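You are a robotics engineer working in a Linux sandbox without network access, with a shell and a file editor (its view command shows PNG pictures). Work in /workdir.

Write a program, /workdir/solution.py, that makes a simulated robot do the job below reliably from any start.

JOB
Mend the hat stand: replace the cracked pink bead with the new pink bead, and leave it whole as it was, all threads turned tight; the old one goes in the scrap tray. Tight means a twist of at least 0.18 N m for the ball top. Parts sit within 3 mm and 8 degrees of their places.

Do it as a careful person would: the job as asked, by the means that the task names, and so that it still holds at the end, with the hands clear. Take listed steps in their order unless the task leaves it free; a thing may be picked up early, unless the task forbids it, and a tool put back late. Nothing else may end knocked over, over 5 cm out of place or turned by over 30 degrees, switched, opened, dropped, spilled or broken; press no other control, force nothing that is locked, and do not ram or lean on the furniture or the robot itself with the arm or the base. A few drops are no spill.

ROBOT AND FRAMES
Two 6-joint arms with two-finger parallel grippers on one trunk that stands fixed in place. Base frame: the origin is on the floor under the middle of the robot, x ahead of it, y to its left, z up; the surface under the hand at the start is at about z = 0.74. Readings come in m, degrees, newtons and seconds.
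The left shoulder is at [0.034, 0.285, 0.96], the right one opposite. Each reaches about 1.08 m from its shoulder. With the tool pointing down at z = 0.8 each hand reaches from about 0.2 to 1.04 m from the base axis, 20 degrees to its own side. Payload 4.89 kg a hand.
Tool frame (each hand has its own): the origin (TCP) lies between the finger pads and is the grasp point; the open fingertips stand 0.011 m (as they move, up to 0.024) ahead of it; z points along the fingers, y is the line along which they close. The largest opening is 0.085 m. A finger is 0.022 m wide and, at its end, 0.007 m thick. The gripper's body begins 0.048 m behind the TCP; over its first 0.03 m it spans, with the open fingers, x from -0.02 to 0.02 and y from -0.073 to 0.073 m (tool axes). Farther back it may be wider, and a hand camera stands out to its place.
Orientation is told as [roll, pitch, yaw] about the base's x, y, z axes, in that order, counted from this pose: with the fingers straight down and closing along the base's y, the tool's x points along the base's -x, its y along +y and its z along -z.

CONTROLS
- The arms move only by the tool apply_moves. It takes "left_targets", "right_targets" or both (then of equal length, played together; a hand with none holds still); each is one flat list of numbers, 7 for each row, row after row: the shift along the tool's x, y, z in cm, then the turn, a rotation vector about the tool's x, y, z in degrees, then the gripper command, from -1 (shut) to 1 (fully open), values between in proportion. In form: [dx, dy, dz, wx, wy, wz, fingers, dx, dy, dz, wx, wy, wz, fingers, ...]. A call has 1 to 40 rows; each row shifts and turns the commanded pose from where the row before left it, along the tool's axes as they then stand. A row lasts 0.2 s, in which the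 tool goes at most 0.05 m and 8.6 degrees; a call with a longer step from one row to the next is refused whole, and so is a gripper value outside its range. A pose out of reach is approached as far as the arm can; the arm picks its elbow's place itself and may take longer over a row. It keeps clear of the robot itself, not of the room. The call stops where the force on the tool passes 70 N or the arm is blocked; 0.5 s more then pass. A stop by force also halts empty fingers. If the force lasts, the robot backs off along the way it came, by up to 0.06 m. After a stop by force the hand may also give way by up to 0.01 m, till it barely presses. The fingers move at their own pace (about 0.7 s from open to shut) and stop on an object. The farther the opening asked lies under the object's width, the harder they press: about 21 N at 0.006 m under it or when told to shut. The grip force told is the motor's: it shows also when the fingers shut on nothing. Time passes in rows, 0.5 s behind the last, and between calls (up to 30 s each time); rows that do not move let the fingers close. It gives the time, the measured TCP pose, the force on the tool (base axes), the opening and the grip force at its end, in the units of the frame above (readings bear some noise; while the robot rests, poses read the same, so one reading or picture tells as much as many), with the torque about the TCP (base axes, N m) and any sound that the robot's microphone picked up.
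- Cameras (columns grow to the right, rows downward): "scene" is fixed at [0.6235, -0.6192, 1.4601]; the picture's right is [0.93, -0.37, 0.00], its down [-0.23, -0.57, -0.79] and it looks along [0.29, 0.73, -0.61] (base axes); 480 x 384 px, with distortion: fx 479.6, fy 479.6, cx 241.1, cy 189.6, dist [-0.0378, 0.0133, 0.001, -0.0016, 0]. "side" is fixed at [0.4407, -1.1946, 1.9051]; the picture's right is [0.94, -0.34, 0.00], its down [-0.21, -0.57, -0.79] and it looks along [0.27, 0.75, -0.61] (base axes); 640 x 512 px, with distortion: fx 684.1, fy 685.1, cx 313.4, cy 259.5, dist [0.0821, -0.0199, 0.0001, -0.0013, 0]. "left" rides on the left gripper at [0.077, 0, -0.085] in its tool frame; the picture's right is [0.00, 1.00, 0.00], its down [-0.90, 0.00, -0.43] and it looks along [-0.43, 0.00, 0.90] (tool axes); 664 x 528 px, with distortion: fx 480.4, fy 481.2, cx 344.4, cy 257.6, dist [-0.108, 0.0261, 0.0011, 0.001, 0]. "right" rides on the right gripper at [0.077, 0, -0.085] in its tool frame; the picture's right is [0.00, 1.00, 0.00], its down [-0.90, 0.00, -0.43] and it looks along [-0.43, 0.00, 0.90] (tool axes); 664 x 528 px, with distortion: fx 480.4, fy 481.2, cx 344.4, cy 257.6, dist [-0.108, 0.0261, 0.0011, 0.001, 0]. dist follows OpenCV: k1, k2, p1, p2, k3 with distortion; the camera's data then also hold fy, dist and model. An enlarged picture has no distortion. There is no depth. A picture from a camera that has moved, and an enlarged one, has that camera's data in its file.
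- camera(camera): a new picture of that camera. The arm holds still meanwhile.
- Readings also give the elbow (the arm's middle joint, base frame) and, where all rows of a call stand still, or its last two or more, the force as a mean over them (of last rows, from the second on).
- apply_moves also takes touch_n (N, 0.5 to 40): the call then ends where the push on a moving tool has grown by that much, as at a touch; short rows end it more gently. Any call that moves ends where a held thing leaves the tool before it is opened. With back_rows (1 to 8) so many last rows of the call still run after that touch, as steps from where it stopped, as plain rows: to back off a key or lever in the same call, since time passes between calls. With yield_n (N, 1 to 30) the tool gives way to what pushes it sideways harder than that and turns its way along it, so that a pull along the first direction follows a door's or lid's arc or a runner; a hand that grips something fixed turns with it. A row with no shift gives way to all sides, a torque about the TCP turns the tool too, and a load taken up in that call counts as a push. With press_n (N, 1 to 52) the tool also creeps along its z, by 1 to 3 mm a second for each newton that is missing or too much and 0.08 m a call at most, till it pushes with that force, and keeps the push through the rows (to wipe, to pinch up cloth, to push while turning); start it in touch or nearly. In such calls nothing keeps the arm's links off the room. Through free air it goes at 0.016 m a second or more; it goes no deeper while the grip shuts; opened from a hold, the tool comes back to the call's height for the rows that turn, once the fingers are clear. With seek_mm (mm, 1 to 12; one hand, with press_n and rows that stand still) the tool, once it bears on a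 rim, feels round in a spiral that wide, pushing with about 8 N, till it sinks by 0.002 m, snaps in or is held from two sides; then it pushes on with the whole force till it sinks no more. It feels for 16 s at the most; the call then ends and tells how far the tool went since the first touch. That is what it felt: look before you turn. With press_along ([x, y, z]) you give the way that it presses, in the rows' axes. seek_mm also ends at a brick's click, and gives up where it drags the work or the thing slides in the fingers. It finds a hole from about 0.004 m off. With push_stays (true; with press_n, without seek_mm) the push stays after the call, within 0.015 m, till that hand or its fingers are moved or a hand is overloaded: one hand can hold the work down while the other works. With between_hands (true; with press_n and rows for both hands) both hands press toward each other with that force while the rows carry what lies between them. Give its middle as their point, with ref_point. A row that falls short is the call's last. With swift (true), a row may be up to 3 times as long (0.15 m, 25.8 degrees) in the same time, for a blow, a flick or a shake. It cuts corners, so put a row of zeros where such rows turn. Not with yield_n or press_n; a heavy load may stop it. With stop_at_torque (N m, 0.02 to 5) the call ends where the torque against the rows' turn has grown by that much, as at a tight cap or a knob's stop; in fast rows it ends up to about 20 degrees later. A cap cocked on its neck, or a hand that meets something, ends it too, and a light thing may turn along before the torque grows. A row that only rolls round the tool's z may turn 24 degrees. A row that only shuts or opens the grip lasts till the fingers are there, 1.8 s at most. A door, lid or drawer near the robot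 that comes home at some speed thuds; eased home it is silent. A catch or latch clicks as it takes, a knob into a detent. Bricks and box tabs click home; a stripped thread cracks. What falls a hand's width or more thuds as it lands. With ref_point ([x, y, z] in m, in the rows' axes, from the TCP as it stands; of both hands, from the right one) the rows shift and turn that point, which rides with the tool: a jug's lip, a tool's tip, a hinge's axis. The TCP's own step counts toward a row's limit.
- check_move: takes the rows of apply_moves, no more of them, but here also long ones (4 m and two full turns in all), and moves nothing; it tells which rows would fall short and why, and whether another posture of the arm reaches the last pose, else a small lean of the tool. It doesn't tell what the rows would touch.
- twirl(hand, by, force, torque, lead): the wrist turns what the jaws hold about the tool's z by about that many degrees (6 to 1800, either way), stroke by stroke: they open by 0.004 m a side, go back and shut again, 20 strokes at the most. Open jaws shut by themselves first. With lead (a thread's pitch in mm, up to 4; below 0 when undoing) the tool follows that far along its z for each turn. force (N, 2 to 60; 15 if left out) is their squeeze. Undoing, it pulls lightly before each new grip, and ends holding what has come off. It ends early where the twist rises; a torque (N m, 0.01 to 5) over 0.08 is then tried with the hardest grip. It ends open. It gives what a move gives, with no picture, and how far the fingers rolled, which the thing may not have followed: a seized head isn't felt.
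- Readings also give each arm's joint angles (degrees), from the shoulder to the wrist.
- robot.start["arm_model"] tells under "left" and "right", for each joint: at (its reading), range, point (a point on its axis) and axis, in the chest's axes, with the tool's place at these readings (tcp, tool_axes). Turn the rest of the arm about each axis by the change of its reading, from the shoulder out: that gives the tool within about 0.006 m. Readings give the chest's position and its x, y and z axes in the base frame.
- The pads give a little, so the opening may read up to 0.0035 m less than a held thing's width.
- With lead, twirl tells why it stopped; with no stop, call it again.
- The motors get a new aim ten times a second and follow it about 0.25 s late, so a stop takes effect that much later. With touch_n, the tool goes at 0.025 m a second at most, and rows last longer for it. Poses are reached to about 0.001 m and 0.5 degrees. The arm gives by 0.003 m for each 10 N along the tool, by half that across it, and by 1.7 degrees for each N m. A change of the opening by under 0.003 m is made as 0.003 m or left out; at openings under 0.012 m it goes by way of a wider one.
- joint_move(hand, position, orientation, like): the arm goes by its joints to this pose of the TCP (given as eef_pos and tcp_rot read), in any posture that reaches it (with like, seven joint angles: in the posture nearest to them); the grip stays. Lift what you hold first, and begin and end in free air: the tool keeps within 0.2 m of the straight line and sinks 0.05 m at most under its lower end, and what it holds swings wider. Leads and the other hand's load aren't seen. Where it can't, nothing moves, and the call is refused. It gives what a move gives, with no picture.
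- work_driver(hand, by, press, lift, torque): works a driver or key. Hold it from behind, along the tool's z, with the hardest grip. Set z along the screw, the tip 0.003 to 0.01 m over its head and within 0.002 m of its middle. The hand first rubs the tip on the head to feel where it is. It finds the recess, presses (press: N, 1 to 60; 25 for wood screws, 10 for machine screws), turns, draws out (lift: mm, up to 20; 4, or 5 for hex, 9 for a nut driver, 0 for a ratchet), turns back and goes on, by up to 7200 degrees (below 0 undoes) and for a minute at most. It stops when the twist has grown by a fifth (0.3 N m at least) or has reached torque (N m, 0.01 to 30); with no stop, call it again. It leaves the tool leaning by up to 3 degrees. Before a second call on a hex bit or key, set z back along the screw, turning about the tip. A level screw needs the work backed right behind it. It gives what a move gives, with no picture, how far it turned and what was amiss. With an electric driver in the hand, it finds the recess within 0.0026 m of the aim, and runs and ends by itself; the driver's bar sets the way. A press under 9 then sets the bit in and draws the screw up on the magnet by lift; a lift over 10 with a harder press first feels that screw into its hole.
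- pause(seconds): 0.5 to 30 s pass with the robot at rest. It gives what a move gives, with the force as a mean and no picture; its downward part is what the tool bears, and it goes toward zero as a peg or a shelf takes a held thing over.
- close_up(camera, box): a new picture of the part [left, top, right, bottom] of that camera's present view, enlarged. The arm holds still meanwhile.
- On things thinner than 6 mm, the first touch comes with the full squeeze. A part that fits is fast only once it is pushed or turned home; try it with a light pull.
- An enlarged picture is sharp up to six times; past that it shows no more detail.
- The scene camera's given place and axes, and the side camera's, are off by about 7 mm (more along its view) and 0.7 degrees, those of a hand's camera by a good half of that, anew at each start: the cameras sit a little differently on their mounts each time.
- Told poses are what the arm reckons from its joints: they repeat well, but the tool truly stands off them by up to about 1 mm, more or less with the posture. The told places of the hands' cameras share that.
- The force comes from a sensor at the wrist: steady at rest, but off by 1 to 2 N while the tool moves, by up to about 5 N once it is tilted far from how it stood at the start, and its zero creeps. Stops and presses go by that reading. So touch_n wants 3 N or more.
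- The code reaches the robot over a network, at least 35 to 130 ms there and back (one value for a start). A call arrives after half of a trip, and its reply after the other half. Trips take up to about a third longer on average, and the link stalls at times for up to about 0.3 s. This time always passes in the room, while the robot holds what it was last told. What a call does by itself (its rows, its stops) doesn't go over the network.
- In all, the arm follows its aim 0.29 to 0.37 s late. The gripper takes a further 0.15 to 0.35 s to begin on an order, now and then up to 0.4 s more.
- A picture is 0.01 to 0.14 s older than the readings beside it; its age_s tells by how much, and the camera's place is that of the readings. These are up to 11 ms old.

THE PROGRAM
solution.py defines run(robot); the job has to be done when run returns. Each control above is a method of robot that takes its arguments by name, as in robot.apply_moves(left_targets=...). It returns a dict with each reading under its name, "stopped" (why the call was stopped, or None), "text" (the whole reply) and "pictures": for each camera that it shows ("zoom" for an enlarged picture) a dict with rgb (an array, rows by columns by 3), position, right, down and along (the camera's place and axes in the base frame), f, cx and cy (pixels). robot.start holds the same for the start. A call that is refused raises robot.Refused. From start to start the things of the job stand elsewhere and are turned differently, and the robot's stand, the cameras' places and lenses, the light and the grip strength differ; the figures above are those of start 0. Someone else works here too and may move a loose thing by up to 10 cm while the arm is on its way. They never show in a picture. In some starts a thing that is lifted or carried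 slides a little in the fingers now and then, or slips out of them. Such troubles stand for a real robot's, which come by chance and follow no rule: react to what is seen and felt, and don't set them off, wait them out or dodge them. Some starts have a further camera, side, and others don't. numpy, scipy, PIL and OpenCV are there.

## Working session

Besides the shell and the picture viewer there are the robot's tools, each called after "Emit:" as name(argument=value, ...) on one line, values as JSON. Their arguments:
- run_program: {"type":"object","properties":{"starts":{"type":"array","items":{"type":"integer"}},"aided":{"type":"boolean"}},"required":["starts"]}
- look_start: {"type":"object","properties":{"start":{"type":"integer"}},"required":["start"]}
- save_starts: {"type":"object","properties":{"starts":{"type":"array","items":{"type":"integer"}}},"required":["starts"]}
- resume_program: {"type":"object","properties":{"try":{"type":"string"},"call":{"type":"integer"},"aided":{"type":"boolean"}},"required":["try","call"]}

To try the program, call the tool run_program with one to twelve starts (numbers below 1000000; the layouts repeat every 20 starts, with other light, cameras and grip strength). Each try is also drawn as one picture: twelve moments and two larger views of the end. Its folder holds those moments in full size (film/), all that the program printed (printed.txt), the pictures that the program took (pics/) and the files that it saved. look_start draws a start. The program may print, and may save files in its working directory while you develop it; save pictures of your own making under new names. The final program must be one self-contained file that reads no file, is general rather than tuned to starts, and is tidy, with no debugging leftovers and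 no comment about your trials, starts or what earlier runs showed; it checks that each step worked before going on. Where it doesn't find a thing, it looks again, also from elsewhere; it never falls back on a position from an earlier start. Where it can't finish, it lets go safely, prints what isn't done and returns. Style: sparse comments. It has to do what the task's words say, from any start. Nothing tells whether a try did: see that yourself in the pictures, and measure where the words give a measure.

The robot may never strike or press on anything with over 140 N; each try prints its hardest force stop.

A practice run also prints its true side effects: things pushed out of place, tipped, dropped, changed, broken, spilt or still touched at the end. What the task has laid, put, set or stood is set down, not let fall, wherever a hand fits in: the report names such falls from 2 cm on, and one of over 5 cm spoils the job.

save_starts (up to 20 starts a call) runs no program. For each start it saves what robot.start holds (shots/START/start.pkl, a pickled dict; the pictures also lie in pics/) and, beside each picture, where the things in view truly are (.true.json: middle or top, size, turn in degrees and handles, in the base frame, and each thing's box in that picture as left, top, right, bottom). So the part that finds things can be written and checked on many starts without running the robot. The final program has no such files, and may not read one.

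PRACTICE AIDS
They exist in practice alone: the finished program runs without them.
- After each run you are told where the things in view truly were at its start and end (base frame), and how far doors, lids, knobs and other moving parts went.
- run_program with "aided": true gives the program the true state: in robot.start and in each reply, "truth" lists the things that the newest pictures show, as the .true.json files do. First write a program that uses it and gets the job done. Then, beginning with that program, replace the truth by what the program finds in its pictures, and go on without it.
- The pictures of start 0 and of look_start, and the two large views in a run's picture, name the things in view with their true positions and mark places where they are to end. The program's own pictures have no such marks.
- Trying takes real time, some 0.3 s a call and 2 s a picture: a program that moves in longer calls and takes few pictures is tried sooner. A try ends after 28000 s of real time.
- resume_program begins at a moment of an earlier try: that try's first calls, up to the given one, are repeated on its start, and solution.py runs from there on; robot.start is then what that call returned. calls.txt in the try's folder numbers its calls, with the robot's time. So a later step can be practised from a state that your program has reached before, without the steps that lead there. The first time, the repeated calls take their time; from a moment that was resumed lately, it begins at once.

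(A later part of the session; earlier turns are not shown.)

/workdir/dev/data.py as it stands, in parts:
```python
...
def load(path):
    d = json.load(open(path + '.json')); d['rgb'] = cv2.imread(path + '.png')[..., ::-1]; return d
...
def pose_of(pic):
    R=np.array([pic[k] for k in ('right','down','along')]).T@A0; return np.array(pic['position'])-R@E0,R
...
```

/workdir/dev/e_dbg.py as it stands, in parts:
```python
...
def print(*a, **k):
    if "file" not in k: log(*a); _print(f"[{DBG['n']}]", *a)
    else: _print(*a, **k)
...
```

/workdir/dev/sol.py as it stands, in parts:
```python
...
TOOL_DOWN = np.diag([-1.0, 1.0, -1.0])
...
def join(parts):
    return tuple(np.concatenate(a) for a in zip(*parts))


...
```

View /workdir/my/a.png

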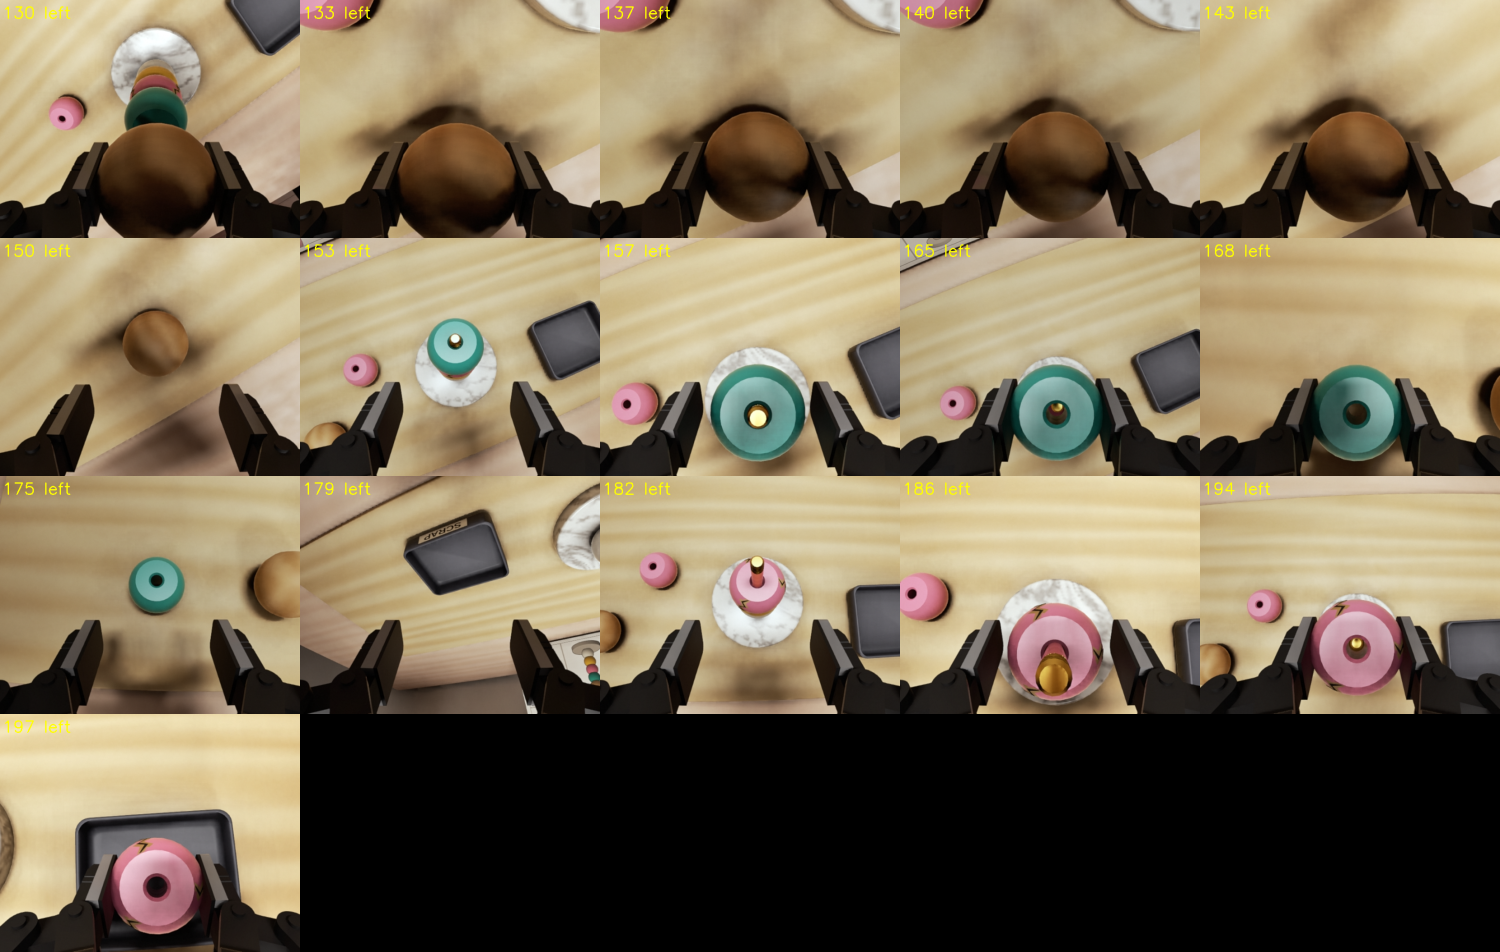

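```bash
cd /workdir && cat > dev/pics2.py <<'EOF'
from data import *
run=glob.glob('runs/'+sys.argv[1])[0]; lo,hi=map(int,sys.argv[2:4])
calls=[int(l.split()[0]) for l in open(run+'/calls.txt') if 'camera' in l]
fs=[f for f in sorted(glob.glob(run+'/pics/*.png')) if not f.split('/')[-1].startswith('000')]
out=[]
for c,f in zip(calls,fs):
    if lo<=c<=hi and ('left' in f or 'right' in f):
        p,R=pose_of(json.load(open(f[:-4]+'.json'))); e=Rotation.from_matrix(R@TOOL_DOWN).as_euler('xyz',degrees=True)
        out.append(f"{c}{f.split('_')[-1][0]} {p[0]*1000:.0f},{p[1]*1000:.0f},{p[2]*1000:.1f} y{e[2]:.0f} p{e[1]:.0f}")
print(' | '.join(out))
EOF
python dev/pics2.py 037_start223 10 970
```

```text
12r 521,-331,1180.3 y25 p-22 | 15r 852,-117,1004.9 y12 p-35 | 19r 898,-106,936.4 y12 p-10 | 26r 898,-107,935.7 y72 p-10 | 29r 898,-107,936.3 y12 p-10 | 32r 898,-106,936.6 y-48 p-10 | 49r 898,-106,936.7 y-48 p-10 | 62r 898,-107,937.0 y-48 p-10 | 74r 898,-106,937.5 y-48 p-10 | 86r 905,-109,935.9 y72 p-10 | 94r 906,-110,935.7 y72 p-10 | 107r 823,-126,1042.8 y12 p-25 | 119r 671,-36,930.1 y22 p-25 | 131r 728,-25,835.8 y-138 p25 | 146r 898,-107,938.0 y-48 p-10 | 159r 898,-107,938.2 y-48 p-10 | 169r 898,-107,939.4 y-48 p-10 | 183r 898,-107,939.0 y-48 p-10 | 195r 898,-107,939.7 y-48 p-10 | 207r 899,-106,939.4 y-48 p-10 | 220r 899,-107,940.3 y-48 p-10 | 232r 900,-106,941.0 y-48 p-10 | 244r 901,-106,941.4 y-48 p-10 | 259r 901,-107,941.5 y-48 p-10 | 269r 901,-107,942.2 y-48 p-10 | 272r 901,-106,942.2 y-48 p-10 | 279r 901,-107,942.3 y-48 p-10 | 282r 901,-108,943.8 y-48 p-10 | 286r 901,-107,944.9 y-48 p-10 | 291r 901,-106,960.5 y72 p-10 | 294r 874,-246,793.9 y23 p-10 | 301r 862,-250,853.0 y23 p-10 | 304r 851,-108,965.8 y-178 p35 | 307r 898,-106,900.4 y-178 p35 | 311r 898,-107,959.9 y-178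 p35 | 318r 774,-176,794.1 y179 p35 | 321r 730,-174,841.3 y179 p35 | 328r 672,-35,929.0 y22 p-25 | 332r 860,-133,928.8 y-148 p35 | 336r 898,-108,864.5 y-148 p35 | 341r 898,-108,959.6 y-148 p35 | 344r 748,-9,814.6 y-118 p35 | 347r 727,-48,844.7 y-118 p35 | 354r 731,149,839.3 y-169 p35 | 359r 778,158,775.9 y-169 p35 | 362r 778,158,794.0 y-170 p35 | 366r 835,-72,941.7 y152 p35 | 374r 899,-106,961.5 y152 p35 | 377r 899,-105,864.9 y152 p35 | 380r 858,-84,930.4 y152 p35 | 387r 729,-166,841.2 y169 p35 | 392r 774,-175,775.8 y169 p35 | 395r 774,-176,793.7 y169 p35 | 398r 836,-72,943.0 y152 p35 | 403r 898,-105,963.0 y152 p35 | 406r 898,-104,901.9 y152 p35 | 409r 858,-83,967.2 y152 p35 | 412r 861,-252,854.7 y23 p-10 | 415r 862,-261,883.5 y53 p-10 | 419r 776,-286,835.6 y-159 p25 | 423r 810,-238,833.0 y-99 p-35 | 426r 764,-278,832.8 y1 p-35 | 433r 812,-317,832.5 y100 p-35 | 437r 742,-254,819.9 y161 p55 | 440r 804,-278,775.8 y161 p55 | 443r 804,-278,793.9 y160 p55 | 447r 874,-246,794.3 y133 p-20 | 453r 893,-267,851.7 y133 p-20 | 456r 841,-264,839.9 y-157 p25 | 463r 861,-213,832.1 y-77 p-35 | 467r 886,-262,853.9 y153 p-15 | 470r 869,-253,776.3 y153 p-15 | 473r 869,-252,794.1 y153 p-15 | 476r 874,-245,794.3 y162 p55 | 479r 811,-228,822.1 y163 p55 | 483r 836,-258,839.0 y-157 p25 | 491r 855,-208,833.3 y-77 p-35 | 494r 824,-249,831.8 y3 p-35 | 501r 873,-286,830.7 y103 p-35 | 505r 801,-229,819.5 y163 p55 | 508r 863,-247,774.3 y163 p55 | 511r 864,-248,794.2 y164 p55 | 515r 874,-246,795.4 y133 p-20 | 523r 896,-268,851.4 y133 p-20 | 526r 849,-258,840.7 y-157 p25 | 533r 860,-210,833.4 y-67 p-35 | 536r 895,-266,852.8 y133 p-20 | 540r 877,-248,777.3 y133 p-20 | 548r 876,-247,793.7 y133 p-20 | 551r 874,-246,793.9 y163 p56 | 554r 811,-226,820.7 y163 p55 | 561r 861,-251,853.5 y23 p-10 | 569r 874,-247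,775.8 y23 p-10 | 573r 873,-246,794.1 y23 p-10 | 576r 849,-80,964.7 y72 p-10 | 587r 902,-106,962.7 y72 p-10 | 613r 902,-107,943.4 y72 p-10 | 627r 902,-107,943.3 y-48 p-10 | 640r 902,-108,942.6 y12 p-10 | 652r 902,-108,942.6 y72 p-10 | 663r 902,-108,942.4 y72 p-10 | 690r 903,-108,942.3 y72 p-10 | 702r 902,-107,942.4 y72 p-9 | 712r 902,-108,941.4 y72 p-10 | 720r 902,-108,941.5 y72 p-10 | 727r 902,-107,941.6 y72 p-10 | 753r 902,-107,941.5 y72 p-10 | 765r 903,-108,940.5 y72 p-10 | 778r 904,-108,939.9 y72 p-10 | 792r 904,-109,939.6 y72 p-10 | 804r 904,-108,939.9 y72 p-10 | 833r 904,-108,939.8 y72 p-10 | 847r 904,-108,939.1 y72 p-10 | 874r 904,-109,939.2 y72 p-10 | 886r 905,-109,938.3 y72 p-10 | 915r 905,-108,937.2 y72 p-10 | 929r 904,-109,937.2 y72 p-10 | 940r 905,-109,936.9 y72 p-10 | 958r 905,-109,937.3 y72 p-10 | 962r 905,-109,936.9 y72 p-10 | 965r 905,-110,936.3 y72 p-10 | 968r 906,-110,936.6 y72 p-10
```

View /workdir/runs/037_start223/film.png

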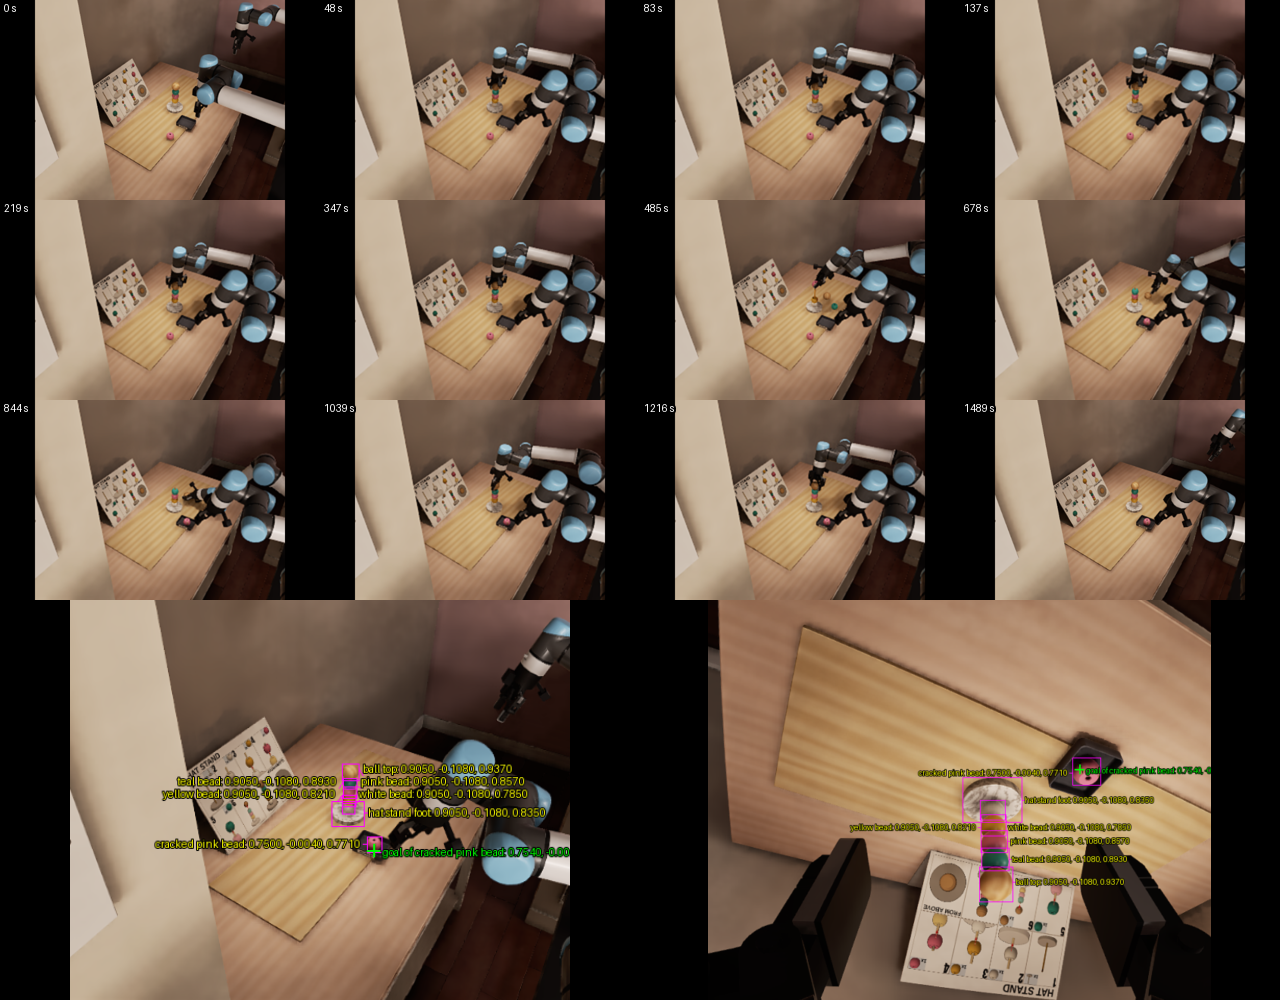

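```bash
cd /workdir && python - <<'EOF'
import json,glob
d=json.load(open(sorted(glob.glob('shots/3/pics/*side.true.json')+glob.glob('shots/3/pics/*scene.true.json'))[0]))
for o in (d if isinstance(d,list) else d.get('things',d)): print(o)
print(type(d), list(d) if isinstance(d,dict) else '')
EOF
```

```text
{'name': 'hat stand foot', 'centre': [0.897, -0.105, 0.835], 'size': [0.116, 0.116, 0.172], 'yaw': -82.0, 'tilt': 0, 'foot_top_z': [0.749, 0.921], 'box': [217, 191, 263, 227]}
{'name': 'white bead', 'centre': [0.897, -0.105, 0.785], 'size': [0.045, 0.043, 0.036], 'yaw': -82.0, 'tilt': 0, 'foot_top_z': [0.767, 0.803], 'box': [230, 196, 249, 209]}
{'name': 'yellow bead', 'centre': [0.897, -0.105, 0.821], 'size': [0.045, 0.043, 0.036], 'yaw': -82.0, 'tilt': 0, 'foot_top_z': [0.803, 0.839], 'box': [230, 185, 249, 200]}
{'name': 'pink bead', 'centre': [0.781, 0.16, 0.767], 'size': [0.045, 0.043, 0.036], 'yaw': 150.0, 'tilt': 0, 'foot_top_z': [0.749, 0.785], 'box': [237, 295, 259, 318]}
{'name': 'teal bead', 'centre': [0.897, -0.105, 0.893], 'size': [0.045, 0.043, 0.036], 'yaw': -82.0, 'tilt': 0, 'foot_top_z': [0.875, 0.911], 'box': [230, 164, 249, 179]}
{'name': 'ball top', 'centre': [0.897, -0.105, 0.937], 'size': [0.055, 0.055, 0.052], 'yaw': -82.0, 'tilt': 0, 'foot_top_z': [0.911, 0.962], 'box': [227, 143, 251, 167]}
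{'name': 'cracked pink bead', 'centre': [0.897, -0.105, 0.857], 'size': [0.045, 0.043, 0.036], 'yaw': -82.0, 'tilt': 0, 'foot_top_z': [0.839, 0.875], 'box': [230, 175, 249, 190]}
{'name': 'scrap', 'top': [0.754, -0.002, 0.753], 'size': [0.104, 0.084], 'yaw': -178.0}
<class 'dict'> ['time_s', 'things']
```

Emit:
run_program(starts=[234,235,236,237,238,239,240,241])

```text
start 234: the program ran to its end; ended at 784 s after 497 calls; force stops 0; side effects: none; picture: runs/038_start234/film.png
truly, at the start (base frame, m): hat stand foot middle [0.876, 0.102, 0.835], turned -83.0 degrees; white bead middle [0.876, 0.102, 0.785], turned -83.0 degrees; yellow bead middle [0.876, 0.102, 0.821], turned -83.0 degrees; pink bead middle [0.787, 0.252, 0.767], turned -176.0 degrees; teal bead middle [0.876, 0.102, 0.893], turned -83.0 degrees; ball top middle [0.876, 0.102, 0.937], turned -83.0 degrees; cracked pink bead middle [0.876, 0.102, 0.857], turned -83.0 degrees; scrap top [0.857, -0.056, 0.753], turned -94.0 degrees
truly, at the end (base frame, m): hat stand foot middle [0.878, 0.099, 0.835], turned -85.0 degrees; white bead middle [0.878, 0.099, 0.785], turned -85.0 degrees; yellow bead middle [0.878, 0.099, 0.821], turned -85.0 degrees; pink bead middle [0.878, 0.1, 0.857], turned 61.0 degrees; teal bead middle [0.878, 0.099, 0.893], turned 24.0 degrees; ball top middle [0.878, 0.099, 0.937], turned 101.0 degrees; cracked pink bead middle [0.856, -0.058, 0.771], turned -91.0 degrees; scrap top [0.857, -0.056, 0.753], turned -94.0 degrees
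Setback: the teal bead slipped out of the fingers
Setback: the ball top has rolled
The hat stand is mended.

start 235: the program ran to its end; ended at 758 s after 481 calls; force stops 0; side effects: none; picture: runs/038_start235/film.png
truly, at the start (base frame, m): hat stand foot middle [0.807, -0.011, 0.835], turned -84.0 degrees; white bead middle [0.807, -0.011, 0.785], turned -84.0 degrees; yellow bead middle [0.807, -0.011, 0.821], turned -84.0 degrees; pink bead middle [0.824, 0.099, 0.767], turned -145.0 degrees; teal bead middle [0.807, -0.011, 0.893], turned -84.0 degrees; ball top middle [0.807, -0.011, 0.937], turned -84.0 degrees; cracked pink bead middle [0.807, -0.011, 0.857], turned -84.0 degrees; scrap top [0.794, -0.159, 0.753], turned -87.0 degrees
truly, at the end (base frame, m): hat stand foot middle [0.81, -0.009, 0.835], turned -82.0 degrees; white bead middle [0.809, -0.008, 0.785], turned -82.0 degrees; yellow bead middle [0.809, -0.008, 0.821], turned -82.0 degrees; pink bead middle [0.81, -0.009, 0.857], turned -145.0 degrees; teal bead middle [0.809, -0.009, 0.893], turned -112.0 degrees; ball top middle [0.81, -0.009, 0.937], turned -11.0 degrees; cracked pink bead middle [0.793, -0.159, 0.771], turned -80.0 degrees; scrap top [0.794, -0.159, 0.753], turned -87.0 degrees
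Setback: the ball top has rolled
The hat stand is mended.

start 236: the program ran to its end; ended at 662 s after 412 calls; force stops 0; side effects: none; picture: runs/038_start236/film.png
truly, at the start (base frame, m): hat stand foot middle [0.908, 0.192, 0.835], turned -102.0 degrees; white bead middle [0.908, 0.192, 0.785], turned -102.0 degrees; yellow bead middle [0.908, 0.192, 0.821], turned -102.0 degrees; pink bead middle [0.989, 0.302, 0.767], turned 135.0 degrees; teal bead middle [0.908, 0.192, 0.893], turned -102.0 degrees; ball top middle [0.908, 0.192, 0.937], turned -102.0 degrees; cracked pink bead middle [0.908, 0.192, 0.857], turned -102.0 degrees; scrap top [0.865, -0.043, 0.753], turned -97.0 degrees
truly, at the end (base frame, m): hat stand foot middle [0.909, 0.193, 0.835], turned -106.0 degrees; white bead middle [0.909, 0.194, 0.785], turned -106.0 degrees; yellow bead middle [0.909, 0.193, 0.821], turned -106.0 degrees; pink bead middle [0.908, 0.193, 0.857], turned -133.0 degrees; teal bead middle [0.908, 0.193, 0.893], turned -51.0 degrees; ball top middle [0.909, 0.193, 0.937], turned 17.0 degrees; cracked pink bead middle [0.865, -0.045, 0.771], turned -117.0 degrees; scrap top [0.865, -0.043, 0.753], turned -97.0 degrees
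The hat stand is mended.

start 237: the program ran to its end; ended at 629 s after 399 calls; force stops 0; side effects: none; picture: runs/038_start237/film.png
truly, at the start (base frame, m): hat stand foot middle [0.861, -0.058, 0.835], turned -90.0 degrees; white bead middle [0.861, -0.058, 0.785], turned -90.0 degrees; yellow bead middle [0.861, -0.058, 0.821], turned -90.0 degrees; pink bead middle [0.844, 0.225, 0.767], turned -150.0 degrees; teal bead middle [0.861, -0.058, 0.893], turned -90.0 degrees; ball top middle [0.861, -0.058, 0.937], turned -90.0 degrees; cracked pink bead middle [0.861, -0.058, 0.857], turned -90.0 degrees; scrap top [0.865, -0.202, 0.753], turned -93.0 degrees; scrap tray middle [0.865, -0.202, 0.761], turned -93.0 degrees
truly, at the end (base frame, m): hat stand foot middle [0.859, -0.058, 0.835], turned -89.0 degrees; white bead middle [0.859, -0.058, 0.785], turned -89.0 degrees; yellow bead middle [0.859, -0.058, 0.821], turned -89.0 degrees; pink bead middle [0.859, -0.058, 0.857], turned 161.0 degrees; teal bead middle [0.859, -0.058, 0.893], turned -117.0 degrees; ball top middle [0.859, -0.058, 0.937], turned -85.0 degrees; cracked pink bead middle [0.863, -0.201, 0.771], turned -88.0 degrees; scrap top [0.865, -0.202, 0.753], turned -93.0 degrees
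The hat stand is mended.

start 238: the program ran to its end; ended at 598 s after 397 calls; force stops 0; side effects: none; picture: runs/038_start238/film.png
truly, at the start (base frame, m): hat stand foot middle [0.785, 0.175, 0.835], turned -91.0 degrees; white bead middle [0.785, 0.175, 0.785], turned -91.0 degrees; yellow bead middle [0.785, 0.175, 0.821], turned -91.0 degrees; pink bead middle [0.743, 0.305, 0.767], turned 1.0 degrees; teal bead middle [0.785, 0.175, 0.893], turned -91.0 degrees; ball top middle [0.785, 0.175, 0.937], turned -91.0 degrees; cracked pink bead middle [0.785, 0.175, 0.857], turned -91.0 degrees; scrap top [0.753, -0.088, 0.753], turned -84.0 degrees
truly, at the end (base frame, m): hat stand foot middle [0.786, 0.174, 0.835], turned -94.0 degrees; white bead middle [0.786, 0.173, 0.785], turned -94.0 degrees; yellow bead middle [0.786, 0.174, 0.821], turned -94.0 degrees; pink bead middle [0.786, 0.173, 0.857], turned 58.0 degrees; teal bead middle [0.785, 0.173, 0.893], turned -66.0 degrees; ball top middle [0.786, 0.174, 0.937], turned 2.0 degrees; cracked pink bead middle [0.753, -0.087, 0.771], turned -111.0 degrees; scrap top [0.753, -0.089, 0.753], turned -84.0 degrees
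The hat stand is mended.

start 239: the program ran to its end; ended at 639 s after 387 calls; force stops 0; side effects: none; picture: runs/038_start239/film.png
truly, at the start (base frame, m): hat stand foot middle [0.811, 0.078, 0.835], turned -101.0 degrees; white bead middle [0.811, 0.078, 0.785], turned -101.0 degrees; yellow bead middle [0.811, 0.078, 0.821], turned -101.0 degrees; pink bead middle [0.698, 0.126, 0.767], turned -73.0 degrees; teal bead middle [0.811, 0.078, 0.893], turned -101.0 degrees; ball top middle [0.811, 0.078, 0.937], turned -101.0 degrees; cracked pink bead middle [0.811, 0.078, 0.857], turned -101.0 degrees; scrap top [0.756, -0.123, 0.753], turned -94.0 degrees; scrap tray middle [0.756, -0.123, 0.761], turned -94.0 degrees
truly, at the end (base frame, m): hat stand foot middle [0.812, 0.079, 0.835], turned -101.0 degrees; white bead middle [0.812, 0.08, 0.785], turned -100.0 degrees; yellow bead middle [0.812, 0.079, 0.821], turned -100.0 degrees; pink bead middle [0.812, 0.08, 0.857], turned -10.0 degrees; teal bead middle [0.812, 0.079, 0.893], turned -35.0 degrees; ball top middle [0.812, 0.079, 0.937], turned 13.0 degrees; cracked pink bead middle [0.756, -0.123, 0.771], turned -104.0 degrees; scrap top [0.756, -0.123, 0.753], turned -94.0 degrees
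The hat stand is mended.

start 240: the program ran to its end; ended at 641 s after 401 calls; force stops 0; side effects: none; picture: runs/038_start240/film.png
truly, at the start (base frame, m): hat stand foot middle [0.856, 0.073, 0.835], turned -97.0 degrees; white bead middle [0.856, 0.073, 0.785], turned -97.0 degrees; yellow bead middle [0.856, 0.073, 0.821], turned -97.0 degrees; pink bead middle [0.863, 0.187, 0.767], turned 68.0 degrees; teal bead middle [0.856, 0.073, 0.893], turned -97.0 degrees; ball top middle [0.856, 0.073, 0.937], turned -97.0 degrees; cracked pink bead middle [0.856, 0.073, 0.857], turned -97.0 degrees; scrap top [0.813, -0.116, 0.753], turned -90.0 degrees
truly, at the end (base frame, m): hat stand foot middle [0.856, 0.074, 0.835], turned -97.0 degrees; white bead middle [0.856, 0.074, 0.785], turned -97.0 degrees; yellow bead middle [0.856, 0.074, 0.821], turned -97.0 degrees; pink bead middle [0.856, 0.073, 0.857], turned 120.0 degrees; teal bead middle [0.855, 0.073, 0.893], turned -37.0 degrees; ball top middle [0.856, 0.074, 0.937], turned -30.0 degrees; cracked pink bead middle [0.813, -0.115, 0.771], turned -99.0 degrees; scrap top [0.813, -0.116, 0.753], turned -90.0 degrees
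The hat stand is mended.

start 241: the program ran to its end; ended at 715 s after 433 calls; force stops 0; side effects: none; picture: runs/038_start241/film.png
truly, at the start (base frame, m): hat stand foot middle [0.871, 0.159, 0.835], turned -112.0 degrees; white bead middle [0.871, 0.159, 0.785], turned -112.0 degrees; yellow bead middle [0.871, 0.159, 0.821], turned -112.0 degrees; pink bead middle [0.741, 0.054, 0.767], turned 178.0 degrees; teal bead middle [0.871, 0.159, 0.893], turned -112.0 degrees; ball top middle [0.871, 0.159, 0.937], turned -112.0 degrees; cracked pink bead middle [0.871, 0.159, 0.857], turned -112.0 degrees; scrap top [0.819, -0.079, 0.753], turned -87.0 degrees
truly, at the end (base frame, m): hat stand foot middle [0.873, 0.16, 0.835], turned -114.0 degrees; white bead middle [0.873, 0.16, 0.785], turned -114.0 degrees; yellow bead middle [0.873, 0.16, 0.821], turned -114.0 degrees; pink bead middle [0.873, 0.16, 0.857], turned -38.0 degrees; teal bead middle [0.873, 0.16, 0.893], turned -77.0 degrees; ball top middle [0.873, 0.16, 0.937], turned -172.0 degrees; cracked pink bead middle [0.816, -0.096, 0.771], turned -114.0 degrees; scrap top [0.818, -0.097, 0.753], turned -89.0 degrees
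Setback: the ball top slipped out of the fingers
The hat stand is mended.
```

```bash
cd /workdir && cmp solution.py runs/038_start241/solution.py && cmp solution.py runs/037_start222/solution.py && echo "final file = the one tried" && wc -l solution.py && cat runs/03[78]_*/printed.txt | sort | uniq -c
```

```text
final file = the one tried
1615 solution.py
      1 Setback: something is in the way of the ball top
      6 Setback: the ball top has rolled
      1 Setback: the ball top is not between the fingers
      1 Setback: the ball top slipped out of the fingers
      1 Setback: the new pink bead sits askew in the fingers
      3 Setback: the teal bead slipped out of the fingers
     20 The hat stand is mended.
```

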